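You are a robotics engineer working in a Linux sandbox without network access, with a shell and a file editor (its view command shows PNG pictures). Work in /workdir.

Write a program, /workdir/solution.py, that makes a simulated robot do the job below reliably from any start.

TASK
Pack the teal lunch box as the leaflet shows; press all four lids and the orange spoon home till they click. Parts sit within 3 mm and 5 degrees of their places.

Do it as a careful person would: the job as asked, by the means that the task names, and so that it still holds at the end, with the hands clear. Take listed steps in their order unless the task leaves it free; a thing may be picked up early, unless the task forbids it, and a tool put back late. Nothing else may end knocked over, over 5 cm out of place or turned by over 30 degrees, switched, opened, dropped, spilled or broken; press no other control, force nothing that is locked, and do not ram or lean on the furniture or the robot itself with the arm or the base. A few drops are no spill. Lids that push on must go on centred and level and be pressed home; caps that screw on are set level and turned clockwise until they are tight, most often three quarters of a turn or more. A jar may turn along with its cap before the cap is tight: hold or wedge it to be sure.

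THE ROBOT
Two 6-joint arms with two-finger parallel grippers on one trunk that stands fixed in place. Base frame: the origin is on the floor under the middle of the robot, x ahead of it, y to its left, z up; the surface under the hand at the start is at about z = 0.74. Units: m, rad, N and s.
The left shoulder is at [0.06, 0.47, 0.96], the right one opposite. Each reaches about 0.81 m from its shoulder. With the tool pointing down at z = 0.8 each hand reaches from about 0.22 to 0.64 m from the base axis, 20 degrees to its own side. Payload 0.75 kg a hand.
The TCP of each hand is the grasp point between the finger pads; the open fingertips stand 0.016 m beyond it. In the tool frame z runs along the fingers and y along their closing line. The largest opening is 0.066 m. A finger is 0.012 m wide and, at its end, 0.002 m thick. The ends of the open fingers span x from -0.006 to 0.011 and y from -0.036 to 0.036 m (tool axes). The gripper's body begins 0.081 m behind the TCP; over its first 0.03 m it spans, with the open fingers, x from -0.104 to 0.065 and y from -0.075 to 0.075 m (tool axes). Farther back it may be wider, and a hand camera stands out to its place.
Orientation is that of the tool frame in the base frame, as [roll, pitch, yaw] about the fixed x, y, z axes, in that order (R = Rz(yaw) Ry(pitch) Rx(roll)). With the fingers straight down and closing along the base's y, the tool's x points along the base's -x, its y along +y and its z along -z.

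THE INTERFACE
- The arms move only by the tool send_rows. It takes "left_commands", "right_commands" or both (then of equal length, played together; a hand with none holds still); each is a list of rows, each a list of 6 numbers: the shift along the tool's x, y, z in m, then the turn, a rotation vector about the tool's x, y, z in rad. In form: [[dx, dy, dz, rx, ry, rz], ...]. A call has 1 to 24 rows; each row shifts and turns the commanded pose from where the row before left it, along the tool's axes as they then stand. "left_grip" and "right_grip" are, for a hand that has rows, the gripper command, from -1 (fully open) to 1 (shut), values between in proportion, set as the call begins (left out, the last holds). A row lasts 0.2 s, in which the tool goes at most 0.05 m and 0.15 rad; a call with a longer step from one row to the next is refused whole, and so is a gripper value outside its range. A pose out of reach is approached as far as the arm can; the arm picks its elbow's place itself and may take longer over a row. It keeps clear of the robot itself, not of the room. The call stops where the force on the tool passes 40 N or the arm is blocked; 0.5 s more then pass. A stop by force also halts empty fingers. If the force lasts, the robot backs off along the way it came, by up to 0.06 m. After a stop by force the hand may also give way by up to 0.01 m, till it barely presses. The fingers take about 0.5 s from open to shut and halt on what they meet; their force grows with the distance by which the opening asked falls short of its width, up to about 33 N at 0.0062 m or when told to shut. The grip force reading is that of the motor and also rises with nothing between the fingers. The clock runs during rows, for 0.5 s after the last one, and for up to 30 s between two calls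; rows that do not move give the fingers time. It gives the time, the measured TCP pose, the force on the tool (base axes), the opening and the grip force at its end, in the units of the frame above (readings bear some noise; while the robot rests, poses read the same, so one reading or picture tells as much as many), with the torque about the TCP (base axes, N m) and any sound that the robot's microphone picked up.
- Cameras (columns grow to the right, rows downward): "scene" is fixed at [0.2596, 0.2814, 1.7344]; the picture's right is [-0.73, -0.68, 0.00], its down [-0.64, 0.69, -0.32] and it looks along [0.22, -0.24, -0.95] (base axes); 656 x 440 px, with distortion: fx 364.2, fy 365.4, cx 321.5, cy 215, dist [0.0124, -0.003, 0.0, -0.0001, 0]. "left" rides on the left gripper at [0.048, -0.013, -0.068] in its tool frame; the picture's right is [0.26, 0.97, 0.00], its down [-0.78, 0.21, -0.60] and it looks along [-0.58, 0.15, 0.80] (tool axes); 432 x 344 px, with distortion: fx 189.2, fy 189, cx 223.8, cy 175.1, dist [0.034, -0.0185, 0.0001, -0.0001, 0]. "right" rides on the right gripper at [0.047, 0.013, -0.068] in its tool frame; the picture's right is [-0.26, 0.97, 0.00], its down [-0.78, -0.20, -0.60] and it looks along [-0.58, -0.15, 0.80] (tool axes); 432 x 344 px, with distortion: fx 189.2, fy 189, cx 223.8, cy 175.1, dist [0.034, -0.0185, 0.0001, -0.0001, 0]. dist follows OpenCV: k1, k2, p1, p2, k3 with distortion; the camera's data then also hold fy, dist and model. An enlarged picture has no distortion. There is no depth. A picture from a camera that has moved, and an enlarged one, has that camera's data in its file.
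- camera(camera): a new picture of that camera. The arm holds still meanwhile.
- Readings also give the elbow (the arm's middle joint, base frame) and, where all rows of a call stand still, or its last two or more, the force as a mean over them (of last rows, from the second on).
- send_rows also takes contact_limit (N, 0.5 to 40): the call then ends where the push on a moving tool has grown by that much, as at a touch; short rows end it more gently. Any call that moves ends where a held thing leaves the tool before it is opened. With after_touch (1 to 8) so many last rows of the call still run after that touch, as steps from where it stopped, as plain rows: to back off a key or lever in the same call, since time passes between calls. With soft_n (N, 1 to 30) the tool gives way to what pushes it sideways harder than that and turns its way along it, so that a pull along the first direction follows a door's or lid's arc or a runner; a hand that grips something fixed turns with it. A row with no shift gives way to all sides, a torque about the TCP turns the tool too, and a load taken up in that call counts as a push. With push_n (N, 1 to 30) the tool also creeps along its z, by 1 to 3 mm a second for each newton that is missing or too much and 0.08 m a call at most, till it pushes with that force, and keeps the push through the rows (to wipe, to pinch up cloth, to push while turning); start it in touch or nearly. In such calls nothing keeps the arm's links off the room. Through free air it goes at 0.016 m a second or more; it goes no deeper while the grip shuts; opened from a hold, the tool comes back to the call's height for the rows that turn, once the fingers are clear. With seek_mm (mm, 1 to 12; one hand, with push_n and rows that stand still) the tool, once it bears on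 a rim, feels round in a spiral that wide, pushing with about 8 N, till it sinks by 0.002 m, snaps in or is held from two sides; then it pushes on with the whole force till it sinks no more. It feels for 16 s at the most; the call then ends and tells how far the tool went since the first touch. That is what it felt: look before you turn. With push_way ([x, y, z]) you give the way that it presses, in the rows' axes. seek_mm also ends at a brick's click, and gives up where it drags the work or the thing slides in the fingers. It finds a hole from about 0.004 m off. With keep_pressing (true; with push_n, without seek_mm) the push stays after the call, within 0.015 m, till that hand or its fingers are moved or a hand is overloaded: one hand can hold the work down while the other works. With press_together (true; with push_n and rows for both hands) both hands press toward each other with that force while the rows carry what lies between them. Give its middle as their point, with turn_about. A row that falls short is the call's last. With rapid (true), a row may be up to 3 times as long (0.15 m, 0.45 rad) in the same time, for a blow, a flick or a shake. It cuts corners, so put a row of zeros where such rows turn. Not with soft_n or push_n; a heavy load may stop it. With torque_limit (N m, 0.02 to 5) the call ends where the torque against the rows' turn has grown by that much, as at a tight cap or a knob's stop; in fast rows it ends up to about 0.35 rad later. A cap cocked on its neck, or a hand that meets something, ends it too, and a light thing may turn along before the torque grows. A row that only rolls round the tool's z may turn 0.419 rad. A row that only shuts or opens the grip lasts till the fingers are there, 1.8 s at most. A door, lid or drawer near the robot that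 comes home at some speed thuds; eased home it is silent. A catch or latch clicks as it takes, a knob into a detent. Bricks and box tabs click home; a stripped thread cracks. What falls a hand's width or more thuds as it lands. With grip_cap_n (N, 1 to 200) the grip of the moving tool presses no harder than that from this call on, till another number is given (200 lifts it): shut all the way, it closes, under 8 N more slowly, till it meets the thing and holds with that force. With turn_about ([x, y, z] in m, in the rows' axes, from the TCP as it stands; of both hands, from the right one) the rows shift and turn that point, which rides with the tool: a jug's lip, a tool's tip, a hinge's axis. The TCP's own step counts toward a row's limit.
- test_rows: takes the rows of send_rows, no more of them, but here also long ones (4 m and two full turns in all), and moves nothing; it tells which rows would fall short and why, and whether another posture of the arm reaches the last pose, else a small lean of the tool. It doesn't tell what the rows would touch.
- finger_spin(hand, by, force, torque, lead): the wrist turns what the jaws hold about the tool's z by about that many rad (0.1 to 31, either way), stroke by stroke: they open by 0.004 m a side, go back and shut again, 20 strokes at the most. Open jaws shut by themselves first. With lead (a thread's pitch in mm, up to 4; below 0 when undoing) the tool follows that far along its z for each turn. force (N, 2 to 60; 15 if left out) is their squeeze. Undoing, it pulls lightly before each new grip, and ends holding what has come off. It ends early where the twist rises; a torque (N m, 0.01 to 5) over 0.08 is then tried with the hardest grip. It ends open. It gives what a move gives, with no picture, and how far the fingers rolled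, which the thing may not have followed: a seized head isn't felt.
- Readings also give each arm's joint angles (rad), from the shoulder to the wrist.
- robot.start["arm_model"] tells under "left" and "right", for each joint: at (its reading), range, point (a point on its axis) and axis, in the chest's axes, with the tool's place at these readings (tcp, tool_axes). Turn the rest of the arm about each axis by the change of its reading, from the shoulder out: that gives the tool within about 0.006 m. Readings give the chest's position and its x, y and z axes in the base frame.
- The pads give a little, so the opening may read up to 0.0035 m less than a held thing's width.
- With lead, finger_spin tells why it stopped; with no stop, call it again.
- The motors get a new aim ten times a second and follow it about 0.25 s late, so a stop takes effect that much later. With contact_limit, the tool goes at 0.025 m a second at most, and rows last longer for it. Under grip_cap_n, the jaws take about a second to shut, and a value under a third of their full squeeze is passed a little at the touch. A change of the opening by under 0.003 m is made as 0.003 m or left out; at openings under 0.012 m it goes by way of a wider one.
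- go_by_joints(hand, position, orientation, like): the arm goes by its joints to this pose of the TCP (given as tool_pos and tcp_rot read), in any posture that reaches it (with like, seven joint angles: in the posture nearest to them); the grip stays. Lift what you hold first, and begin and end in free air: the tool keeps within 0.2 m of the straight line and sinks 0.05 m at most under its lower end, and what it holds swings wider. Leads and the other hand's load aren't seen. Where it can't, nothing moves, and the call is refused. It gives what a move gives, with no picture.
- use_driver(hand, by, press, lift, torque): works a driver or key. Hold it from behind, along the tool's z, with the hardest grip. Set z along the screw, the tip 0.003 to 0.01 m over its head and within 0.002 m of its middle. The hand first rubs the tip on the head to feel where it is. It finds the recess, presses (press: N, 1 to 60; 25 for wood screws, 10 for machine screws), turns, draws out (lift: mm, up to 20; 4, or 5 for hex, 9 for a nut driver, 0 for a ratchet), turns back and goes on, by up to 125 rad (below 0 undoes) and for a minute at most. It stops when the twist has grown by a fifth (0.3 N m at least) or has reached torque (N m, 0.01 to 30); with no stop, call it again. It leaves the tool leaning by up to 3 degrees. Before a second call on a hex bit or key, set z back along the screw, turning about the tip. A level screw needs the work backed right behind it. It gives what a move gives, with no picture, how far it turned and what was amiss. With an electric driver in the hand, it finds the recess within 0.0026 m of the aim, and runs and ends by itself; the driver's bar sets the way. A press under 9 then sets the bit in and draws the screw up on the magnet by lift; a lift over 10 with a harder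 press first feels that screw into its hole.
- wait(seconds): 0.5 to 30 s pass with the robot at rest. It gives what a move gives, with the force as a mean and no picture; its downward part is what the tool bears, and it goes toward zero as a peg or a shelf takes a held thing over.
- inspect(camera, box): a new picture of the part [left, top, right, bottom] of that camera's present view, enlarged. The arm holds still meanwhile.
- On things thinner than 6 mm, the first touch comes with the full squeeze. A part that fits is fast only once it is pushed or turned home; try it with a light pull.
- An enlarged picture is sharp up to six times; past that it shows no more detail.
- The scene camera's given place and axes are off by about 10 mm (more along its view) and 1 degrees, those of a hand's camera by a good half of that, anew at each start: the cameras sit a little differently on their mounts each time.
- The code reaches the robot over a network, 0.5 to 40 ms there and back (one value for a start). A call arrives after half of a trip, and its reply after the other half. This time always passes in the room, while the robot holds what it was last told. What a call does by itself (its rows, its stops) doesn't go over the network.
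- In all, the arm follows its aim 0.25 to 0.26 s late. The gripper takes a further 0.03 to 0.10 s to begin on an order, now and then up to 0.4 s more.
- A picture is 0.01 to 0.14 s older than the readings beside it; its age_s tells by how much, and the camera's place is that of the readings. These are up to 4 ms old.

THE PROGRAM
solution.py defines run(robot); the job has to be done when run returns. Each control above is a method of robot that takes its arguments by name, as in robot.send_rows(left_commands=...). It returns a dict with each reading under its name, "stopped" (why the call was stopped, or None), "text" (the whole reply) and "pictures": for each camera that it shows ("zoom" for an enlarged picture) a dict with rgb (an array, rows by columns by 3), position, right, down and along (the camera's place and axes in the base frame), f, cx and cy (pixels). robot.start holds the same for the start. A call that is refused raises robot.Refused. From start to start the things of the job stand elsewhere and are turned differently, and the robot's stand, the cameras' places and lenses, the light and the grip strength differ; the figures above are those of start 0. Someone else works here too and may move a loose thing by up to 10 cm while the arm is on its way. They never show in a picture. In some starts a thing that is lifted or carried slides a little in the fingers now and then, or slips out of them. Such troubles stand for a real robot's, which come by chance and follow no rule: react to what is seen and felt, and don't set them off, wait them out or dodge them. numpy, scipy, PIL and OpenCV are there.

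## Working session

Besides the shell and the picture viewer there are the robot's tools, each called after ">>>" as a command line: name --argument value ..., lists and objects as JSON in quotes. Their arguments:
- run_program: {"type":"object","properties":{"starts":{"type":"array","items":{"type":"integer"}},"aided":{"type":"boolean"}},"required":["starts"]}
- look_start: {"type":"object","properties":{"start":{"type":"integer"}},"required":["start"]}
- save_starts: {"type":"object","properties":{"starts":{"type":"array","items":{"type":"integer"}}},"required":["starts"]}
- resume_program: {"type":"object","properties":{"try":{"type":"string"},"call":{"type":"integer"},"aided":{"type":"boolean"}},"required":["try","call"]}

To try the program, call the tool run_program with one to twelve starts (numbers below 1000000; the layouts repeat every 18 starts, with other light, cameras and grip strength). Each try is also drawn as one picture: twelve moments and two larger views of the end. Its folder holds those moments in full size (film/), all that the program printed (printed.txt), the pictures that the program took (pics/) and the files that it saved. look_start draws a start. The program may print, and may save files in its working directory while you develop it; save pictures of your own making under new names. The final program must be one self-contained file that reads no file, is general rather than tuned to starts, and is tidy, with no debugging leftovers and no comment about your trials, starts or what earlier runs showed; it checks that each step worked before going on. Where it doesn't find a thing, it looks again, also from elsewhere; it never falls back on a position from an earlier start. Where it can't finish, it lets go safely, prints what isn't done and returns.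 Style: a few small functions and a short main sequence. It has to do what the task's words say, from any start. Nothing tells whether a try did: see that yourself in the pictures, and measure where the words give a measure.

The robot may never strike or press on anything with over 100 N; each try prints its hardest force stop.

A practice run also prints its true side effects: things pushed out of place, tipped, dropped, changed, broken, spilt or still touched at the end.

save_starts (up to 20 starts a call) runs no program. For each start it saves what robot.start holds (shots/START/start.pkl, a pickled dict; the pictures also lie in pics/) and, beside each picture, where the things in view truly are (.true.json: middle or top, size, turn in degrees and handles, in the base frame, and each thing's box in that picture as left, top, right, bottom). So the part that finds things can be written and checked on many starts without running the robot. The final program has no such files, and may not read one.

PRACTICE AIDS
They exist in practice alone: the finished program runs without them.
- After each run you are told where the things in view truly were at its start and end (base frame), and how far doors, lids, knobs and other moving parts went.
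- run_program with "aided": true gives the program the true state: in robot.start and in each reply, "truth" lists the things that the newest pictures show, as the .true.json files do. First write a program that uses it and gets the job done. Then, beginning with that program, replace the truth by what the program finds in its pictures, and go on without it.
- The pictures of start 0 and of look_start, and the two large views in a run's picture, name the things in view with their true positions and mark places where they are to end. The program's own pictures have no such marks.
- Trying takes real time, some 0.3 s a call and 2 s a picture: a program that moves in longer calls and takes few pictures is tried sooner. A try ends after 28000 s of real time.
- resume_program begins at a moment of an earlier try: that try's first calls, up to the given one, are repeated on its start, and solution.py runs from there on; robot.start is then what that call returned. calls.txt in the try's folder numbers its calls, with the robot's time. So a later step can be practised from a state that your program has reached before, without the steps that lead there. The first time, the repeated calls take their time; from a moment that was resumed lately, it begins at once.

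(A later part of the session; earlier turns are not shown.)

```bash
cd /workdir; wc -l src/*.py; cat src/10_basics.py src/20_shapes.py
```

```text
   124 src/10_basics.py
   214 src/20_shapes.py
   289 src/30_vision.py
   394 src/40_arm.py
   198 src/50_bench.py
   235 src/60_plan.py
   458 src/70_work.py
    98 src/80_jobs.py
    22 src/90_main.py
  2032 total
"""Packs the teal lunch box as its leaflet shows.

The hand cameras fit the outlines of known shapes to their pictures. This keeps one map of all things and tells where
each hand truly is in it. One hand fetches a part and puts it in while the other one watches.
"""
from collections import namedtuple
from contextlib import suppress
from dataclasses import astuple, dataclass, replace
from itertools import combinations, product, takewhile

import cv2
import numpy as np
from scipy.spatial import ConvexHull
from scipy.spatial.transform import Rotation

MM = 0.001
DEG = np.pi / 180
TABLE = 0.74
inv = np.linalg.inv
norm = np.linalg.norm


class Trouble(Exception):
    """A step did not work."""


class BadHold(Trouble):
    """A thing has to be set down and taken anew."""


# ---------------------------------------------------------------- poses

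def turn(vector):
    return cv2.Rodrigues(np.array(vector, float))[0]


def about_x(angle):
    return turn((angle, 0, 0))


def about_y(angle):
    return turn((0, angle, 0))


def about_z(angle):
    return turn((0, 0, angle))


def pose(position=(0, 0, 0), rotation=np.eye(3)):
    matrix = np.eye(4)
    matrix[:3, :3], matrix[:3, 3] = rotation, position
    return matrix


def flat(x, y, z, yaw=0.0):
    return pose((x, y, z), about_z(yaw))


def raised(matrix, height):
    return pose((0, 0, height)) @ matrix


def at(x=0, y=0, z=0, yaw=0, tilt=0):
    """A pose given in mm and degrees."""
    return pose(np.array([x, y, z]) * MM, about_z(yaw * DEG) @ about_y(tilt * DEG))


def about(point, rotation):
    return pose(point - rotation @ point, rotation)


def yaw_of(matrix):
    return np.arctan2(matrix[1, 0] - matrix[0, 1], matrix[0, 0] + matrix[1, 1])


def wrap(angle, period=2 * np.pi):
    return (angle + period / 2) % period - period / 2


def apply(matrix, points):
    return np.asarray(points) @ matrix[:3, :3].T + matrix[:3, 3]


def apply_each(matrices, points):
    return points @ matrices[..., :3, :3].swapaxes(-1, -2) + matrices[..., None, :3, 3]


def offset(a, b):
    """Shift and turn, in the outer axes, that lead from pose a to pose b."""
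    return np.concatenate([b[:3, 3] - a[:3, 3], Rotation.from_matrix(b[:3, :3] @ a[:3, :3].T).as_rotvec()])


def moved(a, step):
    return pose(a[:3, 3] + step[:3], turn(step[3:]) @ a[:3, :3])


def spread(*values):
    """Three lengths in mm and three angles in degrees, in m and rad."""
    return np.array(values, float) * np.repeat([MM, DEG], 3)


def grid(reaches, steps):
    """Points about the origin, so far along each axis and so far apart."""
    axes = [np.arange(-(reach // step), reach // step + 1) * step for reach, step in np.broadcast(reaches, steps)]
    return np.stack(np.meshgrid(*axes), -1).reshape(-1, len(axes))


class Frame:
    """A pose, in the room or in a parent frame."""

    found = True

    def __init__(self, local, parent=None):
        self.local, self.parent = local, parent

    @property
    def pose(self):
        return self.local if self.parent is None else self.parent.pose @ self.local

    def chain(self):
        return [self] + (self.parent.chain() if self.parent else [])

    def attach(self, parent):
        self.local, self.parent = (inv(parent.pose) @ self.pose if parent else self.pose), parent


# ---------------------------------------------------------------- shapes, in mm from the middle of a thing's foot

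class Piece:
    """A convex solid. If it has a colour, its outline is looked for, from the height floor up.

    Within its halo, the edges of other things can't be told from its own.
    """

    def __init__(self, points, colour=None, solid=True, floor=-np.inf, halo=0):
        self.points, self.colour, self.floor, self.halo = np.vstack(points) * MM, colour, floor * MM, halo * MM
        self.middle = (self.points.min(0) + self.points.max(0)) / 2
        self.radius = norm(self.points - self.middle, axis=1).max()
        self.planes = np.unique(ConvexHull(self.points).equations.round(7), axis=0) if solid else None

    def edges(self, spacing):
        """Points along the solid's edges, and across its faces."""
        pairs = {tuple(sorted(pair)) for face in ConvexHull(self.points).simplices for pair in combinations(face, 2)}
        return np.vstack([np.linspace(a, b, int(norm(b - a) / spacing) + 2) for a, b in self.points[list(pairs)]])

    def cut(self, depths):
        """Its part in front of a plane, given how far its points lie before that."""
        front, back = depths > 0, depths <= 0
        share = (depths[front, None] / (depths[front, None] - depths[back]))[..., None]
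        crossings = self.points[front, None] * (1 - share) + self.points[back] * share
        return np.vstack([self.points[front], crossings.reshape(-1, 3)])

    def corners(self, pixels):
        return cv2.convexHull(pixels.astype(np.float32), returnPoints=False)[:, 0]

    def hides(self, eye, points, foreign):
        rays = points - eye
        hidden = norm(np.cross(rays, self.middle - eye), axis=1) < (self.radius + self.halo) * norm(rays, axis=1)
        normals = self.planes[:, :3]
        slope = rays[hidden] @ normals.T + 1e-12
        crossing = -(normals @ eye + self.planes[:, 3] + 0.3 * MM - self.halo * foreign[hidden, None]) / slope
        hidden[hidden] = np.where(slope < 0, crossing, 0).max(1) < np.where(slope > 0, crossing, 1).min(1).clip(max=1)
        return hidden


class Line(Piece):
    """A closed edge, with its colour on the left as seen from above."""

    def __init__(self, points, colour):
        super().__init__(points, colour, solid=False)

    def cut(self, depths):
        ahead, deeper = np.roll(self.points, -1, 0), np.roll(depths, -1)
        crossings = self.points + (ahead - self.points) * (depths / (depths - deeper + 1e-12))[:, None]
        return np.stack([self.points, crossings], 1)[np.c_[depths > 0, depths * deeper < 0]]

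    def corners(self, pixels):
        return np.arange(len(pixels))[::-1]


class Face(Line):
    """The rim of a face, which shows only from the front."""

    def corners(self, pixels):
        return super().corners(pixels)[:None if cv2.contourArea(pixels.astype(np.float32), oriented=True) < 0 else 1]


class Space(Piece):
    """Room to be kept out of, which hides nothing."""

    def hides(self, eye, points, foreign):
        return np.zeros(len(points), bool)


class Body(Frame):
    """A thing. It looks the same after a turn by period degrees; if ends is 2, only details tell one end from the other.

    A thin one may lean, or hang high, in what holds it. Fallen are its shapes when it is one and two quarter turns from upright.
    """

    def __init__(self, name, pieces, period=360, ends=1, thin=False, fallen=()):
        super().__init__(np.eye(4))
        self.thin, self.lost = thin, False
        self.clarity = 0  # how well it showed when it was last looked for
        self.name, self.shapes, self.period, self.ends, self.found = name, [pieces, *fallen], period * DEG, ends, False
        self.symmetries = np.array([at(yaw=yaw) for yaw in range(0, 360, period)])
        self.lie(0)

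    def lie(self, tipped):
        """Takes the shape that it has when it is so many quarter turns from upright."""
        self.tipped, self.pieces = tipped, self.shapes[tipped]
        self.askew = spread(0, 0, 1.5, 2.5, 2.5, 0) * (self.thin + tipped)
        self.points = np.vstack([piece.points for piece in self.pieces])
        self.radius = norm(self.points[:, :2], axis=1).max()
        self.middle = np.array([0, 0, self.points[:, 2].max() / 2])

    def resembles(self, other):
        """Whether both are round and of one colour."""
        return max(self.period, other.period) < 90 * DEG and self.pieces[0].colour == other.pieces[0].colour


def circle(radius, z, x=0, y=0):
    angles = np.arange(48) * np.pi / 24
    return np.c_[x + radius * np.cos(angles), y + radius * np.sin(angles), np.full(48, z)]


def rounded(length, width, radius, z):
    angles = (np.arange(4)[:, None] + np.linspace(0, 1, 4)).ravel() * np.pi / 2
    centres = np.repeat([(1, 1), (-1, 1), (-1, -1), (1, -1)], 4, axis=0) * (length / 2 - radius, width / 2 - radius)
    return np.c_[centres + radius * np.c_[np.cos(angles), np.sin(angles)], np.full(16, z)]


def slab(length, width, radius, *levels):
    """A rounded block; each level is a height and how far the sides stand in there."""
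    return [rounded(length - 2 * inset, width - 2 * inset, max(radius - inset, 0.1), z) for z, inset in levels]


def lathe(*levels):
    return [circle(radius, z) for z, radius in levels]


def block(xs, ys, zs):
    return list(product(xs, ys, zs))


def box_shape():
    pieces = [Piece(slab(228, 158, 5.6, (1, 0), (57.8, 0.2)), "teal", solid=False, floor=15),
              Line(rounded(227.6, 157.6, 5.4, 57.8), "bright"), Line(rounded(222.4, 152.4, 2.8, 57.8)[::-1], "bright"),
              Line(rounded(222.4, 152.4, 2.8, 57.8)[::-1], "lit"), Line(rounded(227.6, 157.6, 5.4, 0.5), "any"),
              Piece(block((-111, 111), (-76, 76), (0, 4)))]
    for side in (1, -1):
        pieces += [Piece(block([111 * side], (-77, 77), (0, 57.8)) + block([113.8 * side], (-74, 74), (0, 57.8))),
                   Piece(block((-112, 112), [76 * side], (0, 57.8)) + block((-109, 109), [78.8 * side], (0, 57.8))),
                   Piece(block((107 * side, 111 * side), (8, 17), (4, 50))),
                   Piece(block((17.5 + 16 * side, 26.5 + 16 * side), (-76, -72), (4, 50)))]
    return pieces + [Line(circle(r, z, x, 45), "any") for x in (-70, 0, 70) for r, z in ((23.25, 4.3), (25.06, 8.1))]


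def divider_shape(length, ribs=()):
    half = length / 2
    top = [(-half, -1.5, 46), (half, -1.5, 46), (half, 1.5, 46), (-half, 1.5, 46)]
    return ([Piece(block((-half, half), (-1.5, 1.5), (0, 46)), "cream"), Line(top, "bright")]
            + [Piece(block((x - 1, x + 1), (-5.5, -1), (0, 39)), "any") for x in ribs])


def box_lid_shape():
    clips = [block((30 * end, 38 * end), (-50 + 6.3 * side, -50 + 9.3 * side), (9, 17.6)) for end in (1, -1) for side in (1, -1)]
    return [Piece(slab(232, 162, 7.7, (6, 0.5), (6.5, 0), (8.5, 0), (9, 0.5)), "teal", halo=2.5),
            Line(rounded(231.4, 161.4, 7.4, 8.7), "bright"), Line(rounded(231.6, 161.6, 7.5, 6.2), "bright"),
            Piece(slab(222, 152, 4, (0, 2), (2, 0), (6, 0))), Line(rounded(220, 150, 4, 1), "any"),
            Piece(slab(89.7, 16.1, 2.5, (9, 0), (25, 0), (26.4, 0.6), (27, 2)), "cream"),
            Piece(block((-50.4, -47), (-59, -41), (9, 16.3)), "cream")] + [Piece(clip, "cream") for clip in clips]


def spoon_shape():
    bowl = np.vstack(lathe((0, 4), (1.5, 8.2), (4, 11.7), (7.5, 14.9), (9.3, 16))) * (1.36, 1, 1) + (45.3, 0, 0)
    return [Piece(block((-66.6, 25), (-5.9, 5.9), (0.2, 9.8)), "orange"), Piece(bowl, "orange")]


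def pot_shape(colour):
    return [Piece(lathe((0, 21.2), (1.2, 22.4), (39.3, 25), (40, 24.4)), colour)]


def pot_lid_shape(colour):
    return [Piece(lathe((0, 28.5), (10, 28.5), (11, 27.5)), colour)]


def burrito_shape():
    """A roll of rounded square section with flat ends. Only its upper part looks silver; the rest mirrors what is around it."""
    unit, turned = circle(1, 0)[:, [2, 0, 1]], (-1, -1, 1)
    square = np.sign(unit) * np.abs(unit) ** 0.72 * (0, 17.7, 18.2)
    rim = 0.83 * square + (49.7, 0, 18)
    half = np.vstack([square + (39.5, 0, 18), rim, (52.9, 0, 18)])
    silver = np.vstack([radius * unit + (x, 0, 21) for x, radius in ((43, 15), (48, 13), (50, 9))])
    return [Space([half, half * turned], "any"), Face([rim], "any"), Face([rim * turned], "any"),
            Piece([silver, silver * turned], "foil")]


def ice_shape(length, width, height):
    levels = (0, 3), (0.9, 0.9), (3, 0), (height - 3, 0), (height - 0.9, 0.9), (height, 3)
    return [Piece(slab(length, width, 3, *levels), "blue")]


def mandarin_shape():
    return [Piece(lathe(*zip((0, 2, 6, 12, 18, 25, 31, 35, 37), (12, 18, 22.6, 24.85, 25, 24.2, 21.5, 16, 10))), "orange")]


def tray_shape(width, colour):
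    rims = [block((side * width / 2, side * (width / 2 - 6)), (-168, 168), (0, 11)) for side in (1, -1)]
    rims += [block((4 - width / 2, width / 2 - 4), (side * 172, side * 166), (0, 11)) for side in (1, -1)]
    side, floor = slab(width, 344, 14, (1, 0), (9, 0)), slab(width, 344, 14, (0, 0), (4, 0))
    return [Piece(side, colour, solid=False), Piece(floor), *map(Space, rims)]


def surroundings_shape(width, inward):
    """Around a tray whose y leads away from the robot: the table's edge, the leaflet behind it, and others' things beside it."""
    along = (-inward * (width / 2 + 200), inward * (width / 2 + 300))
    blocks = [block(along, (-400, -205), (0, 3)), block((along[0], -inward * (width / 2 + 40)), (-172, 210), (0, 60))]
    return [Space(corners) for corners in blocks + [block(along, (207 + 20 * k, 400), (0, 60 + 60 * k)) for k in range(4)]]


def finger_section(side, behind):
    """The corners of a finger so far behind its tip, in the tool's axes and with the fingers shut."""
    return block((-1.04 - 0.34 * behind, 8.6 + 0.206 * behind),
                 (side * (0.1 + 0.088 * behind), side * (1.6 + 0.43 * behind)), [16 - behind])


def finger_shape(side):
    return [Piece(finger_section(side, 0) + finger_section(side, 34), "dark"),
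            Piece(block((-15, 18), (side * 1, side * 19), [-16]) + block((-33, 30), (side * 2, side * 28), (-34, -66)))]


def forearm_shape():
    return [Piece(block((-45, 45), (-45, 45), (-40, 340)))]


def palm_shape():
    return [Piece(block((-104, 65), (-75, 75), (-130, -81))), Piece(block((-45, 45), (-45, 45), (-260, -130)))]
```

```bash
cd /workdir; cat src/60_plan.py src/70_work.py
```

```text
# ---------------------------------------------------------------- choosing grips, and a stand for the box

class Grips:
    """Ways to hold a thing: tool poses in its frame, by spot and lean and then by roll. Each spot is x, y, z, yaw and a cost.

    A thing ends square to the pads, whatever the roll with which it was taken.
    """

    def __init__(self, width, spots, leans=(0, -10, 12, 24, 35), rolls=((0, 0),)):
        tools, costs = [], []
        for (x, y, z, yaw, cost), lean, (roll, extra) in product(spots, leans, rolls):
            rotation = about_z(yaw * DEG) @ about_x(roll * DEG) @ about_y(np.pi - lean * DEG)
            tools.append(pose(np.array([x, y, z + 4.8 * np.sin(abs(lean) * DEG)]) * MM - rotation @ TIP, rotation))
            costs.append(cost + extra * np.cos(lean * DEG) + (lean / 28) ** 2 + 0.5 * (lean < 0))
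        self.tools, self.costs = np.reshape(tools, (-1, len(rolls), 4, 4)), np.reshape(costs, (-1, len(rolls)))
        self.held = self.tools[:, :1]
        self.width, self.wide, self.loose = width * MM, min(max(width + 11, 20) * MM, WIDE_OPEN), max(width + 3, 13) * MM


def along(z, *spots):
    """Spots to grip along a thing, from either side; each is given as x and a cost."""
    return [(x, 0, z, yaw, cost) for x, cost in spots for yaw in (0, 180)]


def around(tools, thing, place):
    """Those tool poses on a thing at this place, for each of its symmetries."""
    return place @ thing.symmetries @ tools[..., None, :, :]


@dataclass(eq=False)
class Job:
    """One part to pack. Its seat is a pose on its host; the gates are poses on the way in, from the seat."""
    thing: Body
    hand: Hand
    host: Body
    seat: np.ndarray
    grips: Grips
    gates: tuple
    play: float = 1.2 * MM  # how closely the first gate has to be met
    slack: float = 4.5 * MM  # how far beside its seat it may seem to be
    drop: float = 1 * MM  # from how high above its seat it may be let go
    sway: float = 0  # how far it is swayed on its way to the last gate but one, to find its slots
    squeeze: float = 200
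    stroke: float = 0  # how far it has to be pressed till it clicks
    held_home: bool = False  # whether it is pressed home before it is let go
    soft: bool = False  # whether nothing guides it to its seat
    stray: float = 0  # from how far beside its seat it is pushed there, rather than taken again
    covers: bool = False  # whether it hides its seat from the cameras
    rocks: bool = False  # whether it lies rolled aside where it leans on something
    origin: tuple = None  # what it was taken from, and its pose on that
    clicks: int = 0  # how many clicks had been heard when it was last brought to its seat
    error: float = 0  # how far beside its seat it was seen to lie
    leeway: float = 0  # what is added to the slack, after attempts that have failed
    done: bool = False

    @property
    def place(self):
        return self.host.pose @ self.seat

    def misfit(self):
        """How far the thing is from its place: sideways, upward and in its tilt."""
        thing, relative = self.thing, inv(self.place) @ self.thing.pose
        x, y, z = apply(relative, thing.middle) - thing.middle
        twist = abs(wrap(yaw_of(relative), thing.period)) * thing.radius * (thing.period > np.pi / 2)
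        return np.hypot(np.hypot(x, y), 0.5 * twist), z, np.arccos(min(relative[2, 2], 1))

    def clicked(self):
        return self.stroke > 0 and self.hand.robot.clicks > self.clicks

    def seated(self, slack):
        aside, height, tilt = self.misfit()
        return aside < slack + self.leeway and height < self.stroke + (7 if self.soft else 3.5) * MM and tilt < 6 * DEG

    def settle(self, height=0):
        """Sets the thing upright in the map, so high above its seat."""
        thing = self.thing
        thing.local = flat(*apply(thing.local, thing.middle)[:2], self.seat[2, 3] + height, yaw_of(thing.local))


def crowding(bodies, tools, hull, drop):
    """What it costs that the gripper comes close to bodies, and how far above these tool poses it has to stay."""
    middle = tools[..., :3, 3].reshape(-1, 3).mean(0)
    rise, near = (Relief(bodies, middle, margin).depth(tools, hull).clip(0) for margin in (0.7 * MM, 3.5 * MM))
    return 2 * (rise / drop) ** 2 + UNFIT * (rise > drop) + np.minimum((near - rise) / (8 * MM), 2), rise


def clearing(bench, thing):
    """A short shift that gives room to a thing that lies against something; none if it lies free."""
    shifts = np.array(sorted(grid((44 * MM, 44 * MM, 0), 4 * MM), key=norm))
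    points = apply(raised(thing.pose, 1.5 * MM), thing.pieces[0].edges(8 * MM))
    reliefs = [Relief(bench.standing(but=thing), thing.pose[:3, 3], margin * MM) for margin in (2.5, 6, 8, 10)]
    room = sum((relief.at(points + shifts[:, None]) < points[:, 2]).all(1) for relief in reliefs)
    return shifts[0 if room[0] else room.argmax()]


def pick_costs(bench, job):
    tools, packed = around(job.grips.tools, job.thing, job.thing.pose), bench.box in job.thing.chain()
    hull = job.hand.hull(job.grips.loose if packed else job.grips.wide)
    cost, rise = crowding(bench.standing(but=job.thing), tools, hull, job.drop if packed and not job.soft else 1.5 * MM)
    return cost + job.hand.strain(tools, fine=False) + job.grips.costs[..., None], rise


def place_costs(bench, job, tools, leeway=0):
    return crowding(bench.standing(but=job.thing), tools, job.hand.hull(job.grips.loose - leeway), job.drop + leeway)


def choose_grip(bench, job):
    """The grip that serves best both to take a thing and to put it in, and how it then holds the thing."""
    grips, (taking, rises) = job.grips, pick_costs(bench, job)
    tools = around(grips.held, job.thing, job.place)
    totals = taking + (place_costs(bench, job, tools)[0] + job.hand.strain(tools)).min(2, keepdims=True)
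    best = grip, roll, symmetry = np.unravel_index(totals.argmin(), totals.shape)
    if totals[best] >= UNFIT:
        job.thing.found = False
        raise Trouble("no grip reaches both the thing and its place")
    job.thing.local = job.thing.local @ job.thing.symmetries[symmetry]
    return raised(grips.tools[grip, roll], rises[best]), raised(grips.held[grip, 0], rises[best])


def choose_seat(bench, job):
    """Which way round a held thing goes in best, and how far above its seat the fingers have to let go."""
    tools, inward = around(inv(job.thing.local), job.thing, job.place), job.hand.shoulder - job.place[:3, 3]
    cost, rise = place_costs(bench, job, tools, (1 if job.soft else 3) * MM)
    cost = cost + job.hand.strain(pose(0.012 * inward) @ tools, fine=False)
    best = (cost - 0.3 * tools[:, :3, 0] @ job.hand.tool.pose[:3, 0]).argmin()
    if cost[best] >= UNFIT:
        raise BadHold("its place can't be reached as it is held")
    return job.thing.symmetries[best], rise[best]


def choose_turn(bench, job):
    """For a thing that has tipped over: the job of setting it on the board a quarter turn on, and its new frame in its old one.

    It is taken by a corner with a leaning tool, which then leans over to the other side. If there is no room for that,
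    it is only moved to where there is.
    """
    def costs_at(frames, grips):
        tools = frames[:, None] @ grips.held[:, 0]
        return crowding(others, tools, job.hand.hull(grips.wide), 2 * MM)[0] + job.hand.strain(tools)

    board, others, (length, width, height) = bench.trays[0], bench.standing(but=job.thing), np.ptp(job.thing.points, axis=0) / MM
    corners = along(height - 16, (16 - length / 2, 0)) + along(height - 11, (14 - length / 2, 1))
    leaning, plain = Grips(width, corners, (-55, -45, -35, 35, 45, 55)), Grips(width, along(height - 12, (0, 0), (15, 1)))
    leaning.costs += UNFIT * (leaning.tools[..., 0, 2] < 0)
    places = board.pose @ [at(x, y, 4, yaw) for x, y, yaw in product((-40, 0, 40), (20, 60), range(0, 360, 30))]
    taken = Relief(others, board.pose[:3, 3], 55 * MM).at(places[:, :3, 3]) > TABLE + 6 * MM
    onward = costs_at(places, leaning).min(1) + UNFIT * taken
    for grips, change in (leaning, at(length / 2, 0, height / 2, tilt=-90) @ at(yaw=90 * (height < width))), (plain, at()):
        turning = replace(job, host=board, grips=grips, drop=3 * MM)
        costs = (pick_costs(bench, turning)[0].min((1, 2)) + costs_at(places @ inv(change), grips)).min(1)
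        turning.seat = inv(board.pose) @ places[(costs + onward).argmin()] @ inv(change)
        if costs.min() < UNFIT / 3:
            break
    return turning, change


def choose_push(bench, job):
    """The shift that does most to bring a thing on to its seat, and the two tool poses between which shut fingers make it."""
    hand, thing, (length, width, height) = job.hand, job.thing, job.thing.points.max(0) / MM
    error = min(inv(thing.pose) @ job.place @ thing.symmetries, key=lambda error: abs(yaw_of(error)))
    edges = [(at(length, yaw=90), 1), (at(0, -width), 1), (at(0.6 * length, -width), 0.7), (at(-0.6 * length, -width), 0.7)]
    edges = [(turned @ edge, worth) for turned in thing.symmetries for edge, worth in edges]  # each with its y inward
    edge, _ = max(edges, key=lambda entry: entry[1] * (inv(entry[0]) @ error @ entry[0])[1, 3])
    way, distance = (thing.pose @ edge)[:3, 1], (inv(edge) @ error @ edge)[1, 3]
    spots = [(0, y, height - 16, yaw, -y / 4) for y in range(-8, 9) for yaw in (0, 90, 180, 270)]
    pokes, hull = Grips(0, spots, rolls=((0, 0), (12, 0.5), (-12, 0.5), (23, 1), (-23, 1))), hand.hull(0)
    tools = thing.pose @ edge @ pokes.tools
    own, others = (Relief(bodies, thing.pose[:3, 3], 0.7 * MM) for bodies in ([thing], bench.standing(but=thing)))
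    rises = np.max([own.depth(tools, hull)] + [others.depth(pose(run * MM * way) @ tools, hull) for run in (0, 3.5, 7)], 0).clip(0)
    tools[..., 2, 3] += rises
    costs = pokes.costs + rises / MM + hand.strain(tools, fine=False)
    if costs.min() >= UNFIT:
        raise Trouble(f"no finger gets at the {thing.name}")
    start = raised(tools.reshape(-1, 4, 4)[costs.argmin()], -2 * MM)  # where they can't get behind it, they drag it
    run = np.array([pose(step * 0.25 * MM * way) @ start for step in range(60)])
    touch = run[(Relief([thing], thing.pose[:3, 3], 0).depth(run, hull) > 0).argmax()]
    return pose(distance * way), start, pose(distance * way) @ touch


def rehearse(bench, jobs):
    """Packs the box in thought. Gives for each job its tool poses in the box's frame, and their costs apart from the reach."""
    before, options = [(job.thing.local, job.thing.parent) for job in jobs], []
    for job in jobs:
        tools = around(job.grips.held, job.thing, job.place)
        costs = pick_costs(bench, job)[0].min((1, 2), keepdims=True) + place_costs(bench, job, tools)[0]
        options.append((inv(bench.box.pose) @ tools[costs < UNFIT], costs[costs < UNFIT]))
        job.thing.local, job.thing.parent = job.seat, job.host
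    for job, (local, parent) in zip(jobs, before):
        job.thing.local, job.thing.parent = local, parent
    return options


def free_stands(bench):
    """The poses to which the box can be slid in a straight way, its present one first."""
    box, relief = bench.box, Relief(bench.standing(but=bench.box), bench.box.pose[:3, 3], 5 * MM)
    steps = grid((0.22, 0.09, 90 * DEG), (0.012, 0.008, 6 * DEG))
    steps, rim = steps[steps[:, 0] < 0.03], Piece(block((-113, 113), (-78, 78), (2, 3))).edges(20 * MM)
    for share in (1, 0.8, 0.6, 0.4, 0.2):
        stands = np.tile(box.pose, (len(steps), 1, 1))
        stands[:, :2, 3] += share * steps[:, :2]
        stands[:, :3, :3] = Rotation.from_euler("z", share * steps[:, 2:]).as_matrix() @ box.pose[:3, :3]
        steps = steps[relief.depth(stands, rim * (0.93 + 0.07 * share, 0.93 + 0.07 * share, 1)) < 0]
    return np.array([moved(box.pose, np.array([x, y, 0, 0, 0, yaw])) for x, y, yaw in [(0, 0, 0), *steps]])


def choose_stand(bench, jobs):
    """A better stand for the box, with the hand and the grip to slide it there; None if it stands well enough."""
    box, stands = bench.box, free_stands(bench)
    board, tray = (apply(tray.pose, tray.points)[:, 1] for tray in bench.trays)
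    midway = (board.min() + tray.max()) / 2
    totals, urgent = np.zeros(len(stands)), list(takewhile(lambda job: job.hand is jobs[0].hand, jobs))
    for job, (tools, costs) in zip(jobs, rehearse(bench, jobs)):
        ways = [cost + job.hand.strain(stands @ tool) for tool, cost in zip(tools, costs)]
        best = np.min(ways + [np.full(len(stands), UNFIT)], axis=0)
        if job is jobs[0]:  # if no stand serves it, the box is brought to where it has room to turn
            totals += best + (best == UNFIT) * (2 * UNFIT + 0.3 * np.abs(stands[:, 1, 3] - midway) / MM)
        else:
            totals += np.minimum(best, 20) * (1 if job in urgent else 0.35)
    grips, slides = HANDLE_GRIPS if bench.lid.parent is box else WALL_GRIPS, []
    tools, others = grips.tools[:, 0], [thing for thing in bench.standing() if thing is not box]
    costs = grips.costs[:, 0] + crowding(others, box.pose @ tools, bench.left.hull(grips.wide), 2 * MM)[0]
    for hand in bench.hands:
        ways = costs + sum(hand.strain(place @ tools, fine=False) for place in (box.pose, stands[:, None]))
        effort = 2.5 + 0.5 * len(bench.family(box)) + ways.min(1) + np.abs([yaw_of(stand @ inv(box.pose)) for stand in stands])
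        best = (totals + effort + 9 * UNFIT * (effort >= UNFIT)).argmin()
        if effort[best] < UNFIT:
            slides.append((totals[best] + effort[best], (hand, tools[ways[best].argmin()], grips, stands[best])))
    return min([(totals[0], None)] + slides, key=lambda entry: entry[0])[1]


WALL_GRIPS = Grips(3, [(x, y, 48, yaw, 0) for x in (-75, -35, 35, 75) for y in (-77.5, 77.5) for yaw in (0, 180)]
                   + [(x, y, 48, yaw, 0) for x in (-112.5, 112.5) for y in (-40, 48) for yaw in (90, 270)])
HANDLE_GRIPS = Grips(16, [(0, 0, 64, yaw, 0) for yaw in (0, 180)])


# ---------------------------------------------------------------- moving and looking

VIEWS = ((0.55, 65, 0), (0.42, 72, 25), (0.42, 55, -25), (0.45, 85, 0))  # distance, elevation and bearing


def above(bench, hand, tool, margin, gap):
    """That tool pose over the given one in which hand and load stay gap above all that is within margin of them."""
    depth = Relief(bench.standing(), tool[:3, 3], margin).depth(tool, hand.hull())
    return raised(tool, max(depth + gap, 0))


def travel(bench, hand, goal):
    """Goes to goal over the top of all things."""
    tops = [apply(thing.pose, thing.points)[:, 2].max() for thing in bench.standing() if thing.radius < 0.3]
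    ceiling, hull = max(tops + [TABLE + 0.06]) + 0.032, hand.hull()
    start, end = (raised(tool, max(ceiling - apply(tool, hull)[:, 2].min(), 0)) for tool in (hand.tool.pose, goal))
    hand.trim[:] = 0
    hand.go(start, end, goal, speed=FAST)
    hand.restart()


def snap(eyes, *things):
    """Pictures by these eyes; one that is far from the things takes a close-up of them."""
< truncated lines 261-366 >
..."
    if max(matches[thing].share, total(matches, bench.family(thing)).share) < least:
        thing.found = False
        raise Trouble(f"the {thing.name} is not where it was")


# ---------------------------------------------------------------- handling things

FIRM = 36  # N, the hardest push for a part that clicks


def reach_for(bench, hand, thing, grip, opening, play):
    """Brings the fingers to a pose on a thing, after two looks from close by."""
    watch(bench, bench.other(hand))
    hand.grip(WIDE_OPEN)
    travel(bench, hand, above(bench, hand, thing.pose @ grip, 25 * MM, 25 * MM))
    for first in (True, False):
        pictures = snap([hand], thing)
        require(bench, bench.adjust(pictures, thing), thing, 0.4)
        if thing.ends > 1 and thing is not bench.box:  # the box's ends are best told apart from overhead
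            if bench.choose(thing, pictures, [thing.local, thing.local @ at(yaw=180)], PACKED, lead=10) > 1:
                raise Trouble(f"the {thing.name} lies the other way round")
        gate = above(bench, hand, raised(thing.pose @ grip, 10 * MM), 7 * MM, 6 * MM)
        if first or hand.miss(gate, TIP) > play:
            hand.approach(raised(gate, 12 * MM), gate, thing.pose @ grip, TIP, play)
    hand.grip(opening)
    if not hand.lower(TIP, thing.pose @ grip) or hand.miss(thing.pose @ grip, TIP) > 4 * MM:
        raise Trouble(f"the fingers did not get down to the {thing.name}")


def take(bench, hand, thing, grip, grips, squeeze=200):
    reach_for(bench, hand, thing, grip, grips.loose if bench.box in thing.chain()[1:] else grips.wide, 2 * MM)
    hand.grip(0, squeeze)
    if not hand.holds(grips.width):
        thing.found = False
        raise Trouble(f"the fingers did not close on the {thing.name} as they should")


def let_go(bench, hand, grips):
    """Opens the fingers a little, and draws them up along their pads till they are clear."""
    held = hand.width
    for more in (4 * MM, 7 * MM):
        if hand.width < held + 2.5 * MM:
            hand.grip(max(grips.loose, held + more))
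    hand.load, across = None, hand.tool.pose[:3, 1]
    hand.shift(pose(14 * MM * ((0, 0, 1) - across[2] * across)) @ hand.tool.pose, TIP)
    hand.go(above(bench, hand, hand.tool.pose, 10 * MM, 20 * MM))


def slide_box(bench, hand, grip, grips, stand):
    """Slides the box over the table, and looks where it has ended."""
    box = bench.box
    try:
        take(bench, hand, box, grip, grips)
        way = [moved(box.pose, share * offset(box.pose, stand)) for share in (0.35, 0.7, 1)]
        box.attach(hand.tool)
        *stops, goal = way @ inv(box.local)
        hand.go(*stops, goal)
        hand.go(pose((goal - hand.tool.pose)[:3, 3]) @ goal)  # the box's drag holds the soft arm back
    finally:
        box.local, box.parent = flat(*box.pose[:2, 3], TABLE, yaw_of(box.pose)), None
        hand.relax()
        let_go(bench, hand, grips)
    find_again(bench, box)


def stand_box(bench, jobs):
    """Brings the box to where both hands reach their places in it, unless it stands there."""
    for _ in range(3):
        slide = choose_stand(bench, jobs)
        if not slide:
            break
        slide_box(bench, *slide)


def fetch(bench, job):
    """Takes a thing and lifts it clear."""
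    hand, thing = job.hand, job.thing
    grip, hold = choose_grip(bench, job)
    take(bench, hand, thing, grip, job.grips, job.squeeze)
    job.done = False
    away = clearing(bench, thing) if job.rocks and thing.parent in bench.trays else np.zeros(3)
    if thing.parent in bench.trays:
        job.origin = thing.parent, inv(thing.parent.pose) @ pose(away) @ thing.pose
    miss = apply(inv(hand.tool.pose) @ thing.pose @ grip, TIP) - TIP
    square, tray = thing.pose @ hold @ pose(-miss * (1, 0, 1)), thing.parent
    thing.local, thing.parent, hand.load = pose(miss * (1, 0, 1)) @ inv(hold), hand.tool, thing
    if abs(grip[2, 1] - hold[2, 1]) > 0.05 and tray in bench.trays:
        hand.go(square, speed=SLOW)  # what is taken askew jams in its holder; at full stretch the tray comes along a little
        tray.local = pose((apply(hand.tool.pose, TIP) - apply(square, TIP)) * (1, 1, 0)) @ tray.local
    hand.go(raised(hand.tool.pose, 25 * MM), speed=SLOW)
    if away.any():
        raise BadHold(f"the {thing.name} lay against something, and has to be laid flat first")


def check_load(bench, job):
    """Sees how the held thing lies in the fingers and to its host.

    What shows badly is taken as it was last seen: a host that is covered, and glossy food that mirrors the box's walls.
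    """
    hand, thing, base = job.hand, job.thing, job.host.chain()[-1]
    if not hand.holds(job.grips.width):
        raise Trouble(f"the {thing.name} has slipped out")
    pictures = snap([*bench.hands, bench.overhead] if job.covers else bench.hands, base, thing)
    fixed = [base, bench.other(hand), bench.overhead] if job.covers else []
    mirrors = [thing] if job.soft and base is bench.box and job.misfit()[1] < 42 * MM else []
    matches = bench.adjust(pictures, base, fixed=fixed + mirrors)
    if matches[thing].share < (0.48 if mirrors else 0.7) and bench.has_slid(hand, pictures):
        bench.adjust(pictures, base, fixed=fixed)
        raise Trouble(f"the {thing.name} has slid in the fingers")
    if not job.covers or job.misfit()[1] > 18 * MM:
        require(bench, matches, base, 0.25)


def aim(bench, job, tool, step, onward, play):
    """Brings the held thing to a step from its seat, and looks whether it is there."""
    hand = job.hand
    for _ in range(3):
        spot = apply(job.thing.local, job.thing.middle)
        hand.approach(above(bench, hand, raised(tool(step), 12 * MM), 4 * MM, 8 * MM), tool(step), tool(onward), spot, play)
        check_load(bench, job)
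        if hand.miss(tool(step), spot) < 1.4 * play:
            break


def insert(bench, job):
    """Brings the held thing to its first gate, and lowers it through the others. Tells whether it has got to its seat."""
    hand, thing, (way_round, rise) = job.hand, job.thing, choose_seat(bench, job)
    far_end = at(yaw=180 * (thing.ends > 1 and job.place[:3, 0] @ (job.place[:3, 3] - hand.shoulder) < 0))
    end = pose((0, 0, rise + (1.5 if job.soft else -1.5) * MM))
    steps = [far_end @ step @ far_end for step in job.gates] + [end]  # the far end first, so that no joint has to turn back

    def tool(step):
        return job.place @ step @ way_round @ inv(thing.local)

    clear = raised(steps[0], (above(bench, hand, tool(steps[0]), 6 * MM, 6 * MM) - tool(steps[0]))[2, 3])
    onward = steps[2] if len(steps) > 2 else raised(end, 4 * MM)
    aim(bench, job, tool, clear, clear if job.soft else onward, 2.5 * MM)
    for good in (1.2, 1.7, 0) if job.soft else (0,):
        aim(bench, job, tool, steps[0], onward, job.play)
        spot, way, free = apply(thing.local, thing.middle), [tool(step) for step in steps[1:]], True
        if job.sway:
            hand.lower(spot, *way[:-3])
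            hand.wriggle(spot, way[-3], job.sway * job.place[:3, 1])
        if way:
            free = hand.lower(spot, *way[-2 * (job.sway > 0):])
            check_load(bench, job)
        aside, height, tilt = job.misfit()
        if aside < good * MM or not free:
            break
    most = (job.drop if job.soft and free else rise) + job.stroke + 4.5 * MM
    return aside < job.slack + job.leeway and height < most and (tilt < 1.1 * DEG or not job.covers)


def deliver(bench, job):
    """Puts the held thing on its seat, and lets go."""
    hand, thing, job.clicks = job.hand, job.thing, bench.robot.clicks
    watch(bench, bench.other(hand))
    if job.covers:
        require(bench, bench.adjust(snap([bench.other(hand), bench.overhead], job.host), job.host), job.host, 0.4)
    hover = job.place @ (job.gates or [at()])[0] @ choose_seat(bench, job)[0] @ inv(thing.local)
    travel(bench, hand, above(bench, hand, hover, 25 * MM, 32 * MM))
    check_load(bench, job)
    if not insert(bench, job) and not job.clicked():
        raise Trouble(f"the {thing.name} did not go down on to its seat")
    if job.held_home:
        hand.press(FIRM, apply(thing.local, thing.middle))
        if not job.clicked():
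            raise Trouble(f"the {thing.name} did not click")
    elif not job.soft:
        hand.relax()
    thing.attach(job.host)
    job.settle(job.stroke * (not job.clicked()))
    let_go(bench, hand, job.grips)


def check_seat(bench, job):
    """Looks where a thing has come to lie. If nothing guides it, a look from straight above decides between that and the map."""
    thing, base, expected = job.thing, job.host.chain()[-1], job.thing.local
    job.hand.grip(WIDE_OPEN)
    matches = bench.adjust(snap(bench.hands, base), base, {thing: RELEASED})
    if job.clicked():
        thing.local, job.done = job.seat @ at(yaw=yaw_of(inv(job.seat) @ thing.local) / DEG * (thing.period < np.pi)), True
        return
    require(bench, matches, thing, 0.3)
    if job.soft and job.seated(job.stray):
        job.settle()
        seen = thing.local
        travel(bench, job.hand, job.hand.view(apply(thing.pose, thing.middle), 0.2, 88))
        bench.adjust(snap([job.hand], base), base, {thing: STANDING})
        thing.local = flat(*np.median([expected, seen, thing.local], axis=0)[:3, 3], yaw_of(thing.local))
        job.error = job.misfit()[0]
    if not job.seated(job.stray or job.slack):
        raise Trouble(f"the {thing.name} does not sit right")
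    if not job.stroke:
        job.settle()
        job.done = job.seated(job.slack)


def tamp(bench, job):
    """Presses a thing home with the shut fingertips."""
    hand, thing = job.hand, job.thing
    top = apply(thing.pose, (*apply(job.grips.tools[0, 0], TIP)[:2], thing.points[:, 2].max()))
    goal = pose(top - apply(hand.tool.pose, TIP)) @ hand.tool.pose
    hand.grip(0)
    hand.approach(raised(goal, 22 * MM), raised(goal, 10 * MM), goal, TIP, 1.5 * MM)
    hand.lower(TIP, goal)
    hand.press(FIRM, TIP)
    hand.go(above(bench, hand, hand.tool.pose, 10 * MM, 20 * MM))


def nudge(bench, job):
    """Pushes food that lies beside its seat toward it, with the shut fingertips."""
    hand, thing, box = job.hand, job.thing, bench.box
    shift, start, goal = choose_push(bench, job)
    pushed, start, goal = inv(box.pose) @ [shift @ thing.pose, start, goal]
    reach_for(bench, hand, box, start, 0, 1 * MM)
    hand.lower(TIP, *box.pose @ [(start + goal) / 2, goal, goal])
    thing.local = pushed
    hand.shift(raised(box.pose @ start, 14 * MM), TIP)
    hand.go(above(bench, hand, hand.tool.pose, 35 * MM, 20 * MM))


def put_back(bench, job):
    """Sets the held thing down where it came from."""
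    host, seat = job.origin
    plain = dict(gates=(at(z=22),), slack=4.5 * MM, sway=0, stroke=0, held_home=False, covers=False)
    deliver(bench, replace(job, host=host, seat=seat, **plain))


def carry_back(bench, job):
    """Takes the held thing to above where it came from."""
    hand, (host, seat) = job.hand, job.origin
    travel(bench, hand, raised(pose((host.pose @ seat - job.thing.pose)[:3, 3]) @ hand.tool.pose, 0.07))


def recover(bench, job):
    """After a mishap: frees the hand from what it touches, and finds what has been lost."""
    hand, thing = job.hand, job.thing
    slipped = hand.load and not hand.holds(job.grips.width)
    if slipped:
        thing.attach(None)
        hand.load, thing.found = None, False
    if hand.load:
        tilt = np.cross(thing.pose[:3, 2], (0, 0, 1)).clip(-0.1, 0.1)
        if job.sway and job.misfit()[0] < 10 * MM:  # what is wedged askew comes free when its low end is raised
            hand.go(raised(about(thing.pose[:3, 3], turn(tilt)), norm(tilt) * thing.radius) @ hand.tool.pose, speed=SLOW)
        hand.go(above(bench, hand, raised(hand.tool.pose, 10 * MM), 6 * MM, 10 * MM))
    else:
        hand.grip(max(hand.width + 3 * MM, job.grips.loose))
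        hand.go(above(bench, hand, raised(hand.tool.pose, 30 * MM), 10 * MM, 20 * MM))
    if slipped and job.misfit()[0] < 10 * MM:
        hand.grip(WIDE_OPEN)
        thing.attach(job.host)
        bench.choose(thing, snap(bench.hands, job.host), [raised(job.seat, job.stroke)], ASTRAY if job.soft else RELEASED, 0.65)
    lost = not all(other.found for other in bench.kit)
    if hand.load and (lost or job.covers):
        carry_back(bench, job)
    if lost:
        take_stock(bench)


def set_down(bench, job):
    """After a mishap, sets down what is still held: on the place that it came from if that can be done, or else beside it."""
    hand = job.hand
    with suppress(Trouble):
        recover(bench, job)
        if hand.load:
            put_back(bench, job)
    if hand.load:
        carry_back(bench, job)
        clearance = -Relief(bench.standing(), hand.tool.pose[:3, 3], 0).depth(hand.tool.pose, hand.hull())
        hand.lower(TIP, raised(hand.tool.pose, -clearance))
        job.thing.attach(None)
        job.thing.found = False
        let_go(bench, hand, job.grips)


def turn_over(bench, job):
    """Takes a thing that has tipped over, and sets it on the board a quarter turn nearer to upright."""
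    thing, (turning, change) = job.thing, choose_turn(bench, job)
    fetch(bench, turning)
    thing.local, turning.origin = thing.local @ change, (turning.host, turning.seat @ change)
    thing.lie(thing.tipped - int(change[2, 2] < 0.5))
    try:
        put_back(bench, turning)
    except Trouble:
        set_down(bench, turning)
        raise


def attempt(bench, job, rest, anew):
    """Tries once to get a part on to its seat. If it is still held, it is first set down and taken anew on demand."""
    if job.hand.load and anew:
        with suppress(BadHold):
            put_back(bench, job)
    for _ in range(3):
        if job.thing.tipped:
            turn_over(bench, job)
    if job.thing.tipped:
        raise Trouble(f"the {job.thing.name} does not stand upright")
    if not job.hand.load and (anew and not job.soft or not job.seated(job.stray or job.slack)):
        stand_box(bench, [job] + rest)
        fetch(bench, job)
    if job.hand.load:
        deliver(bench, job)
    check_seat(bench, job)
    for help_home in [nudge] * 4 if job.soft else [tamp] * 2:
        if not job.done:
            help_home(bench, job)
            check_seat(bench, job)
    if not job.done:
        raise BadHold(f"the {job.thing.name} does not go home")


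def pack(bench, job, rest):
    """Gets one part on to its seat, in as many attempts as it takes. The rest are the jobs still to come."""
    mishap = None
    for number in range(12):
        try:
            if mishap:
                recover(bench, job)
            attempt(bench, job, rest, anew=isinstance(mishap, BadHold) or number % 4 == 3)
            return
        except Trouble as trouble:
            print(f"{job.thing.name}: {trouble}")
            mishap, job.leeway = trouble, 0.2 * MM * number
    raise Trouble(f"the {job.thing.name} could not be packed")
```

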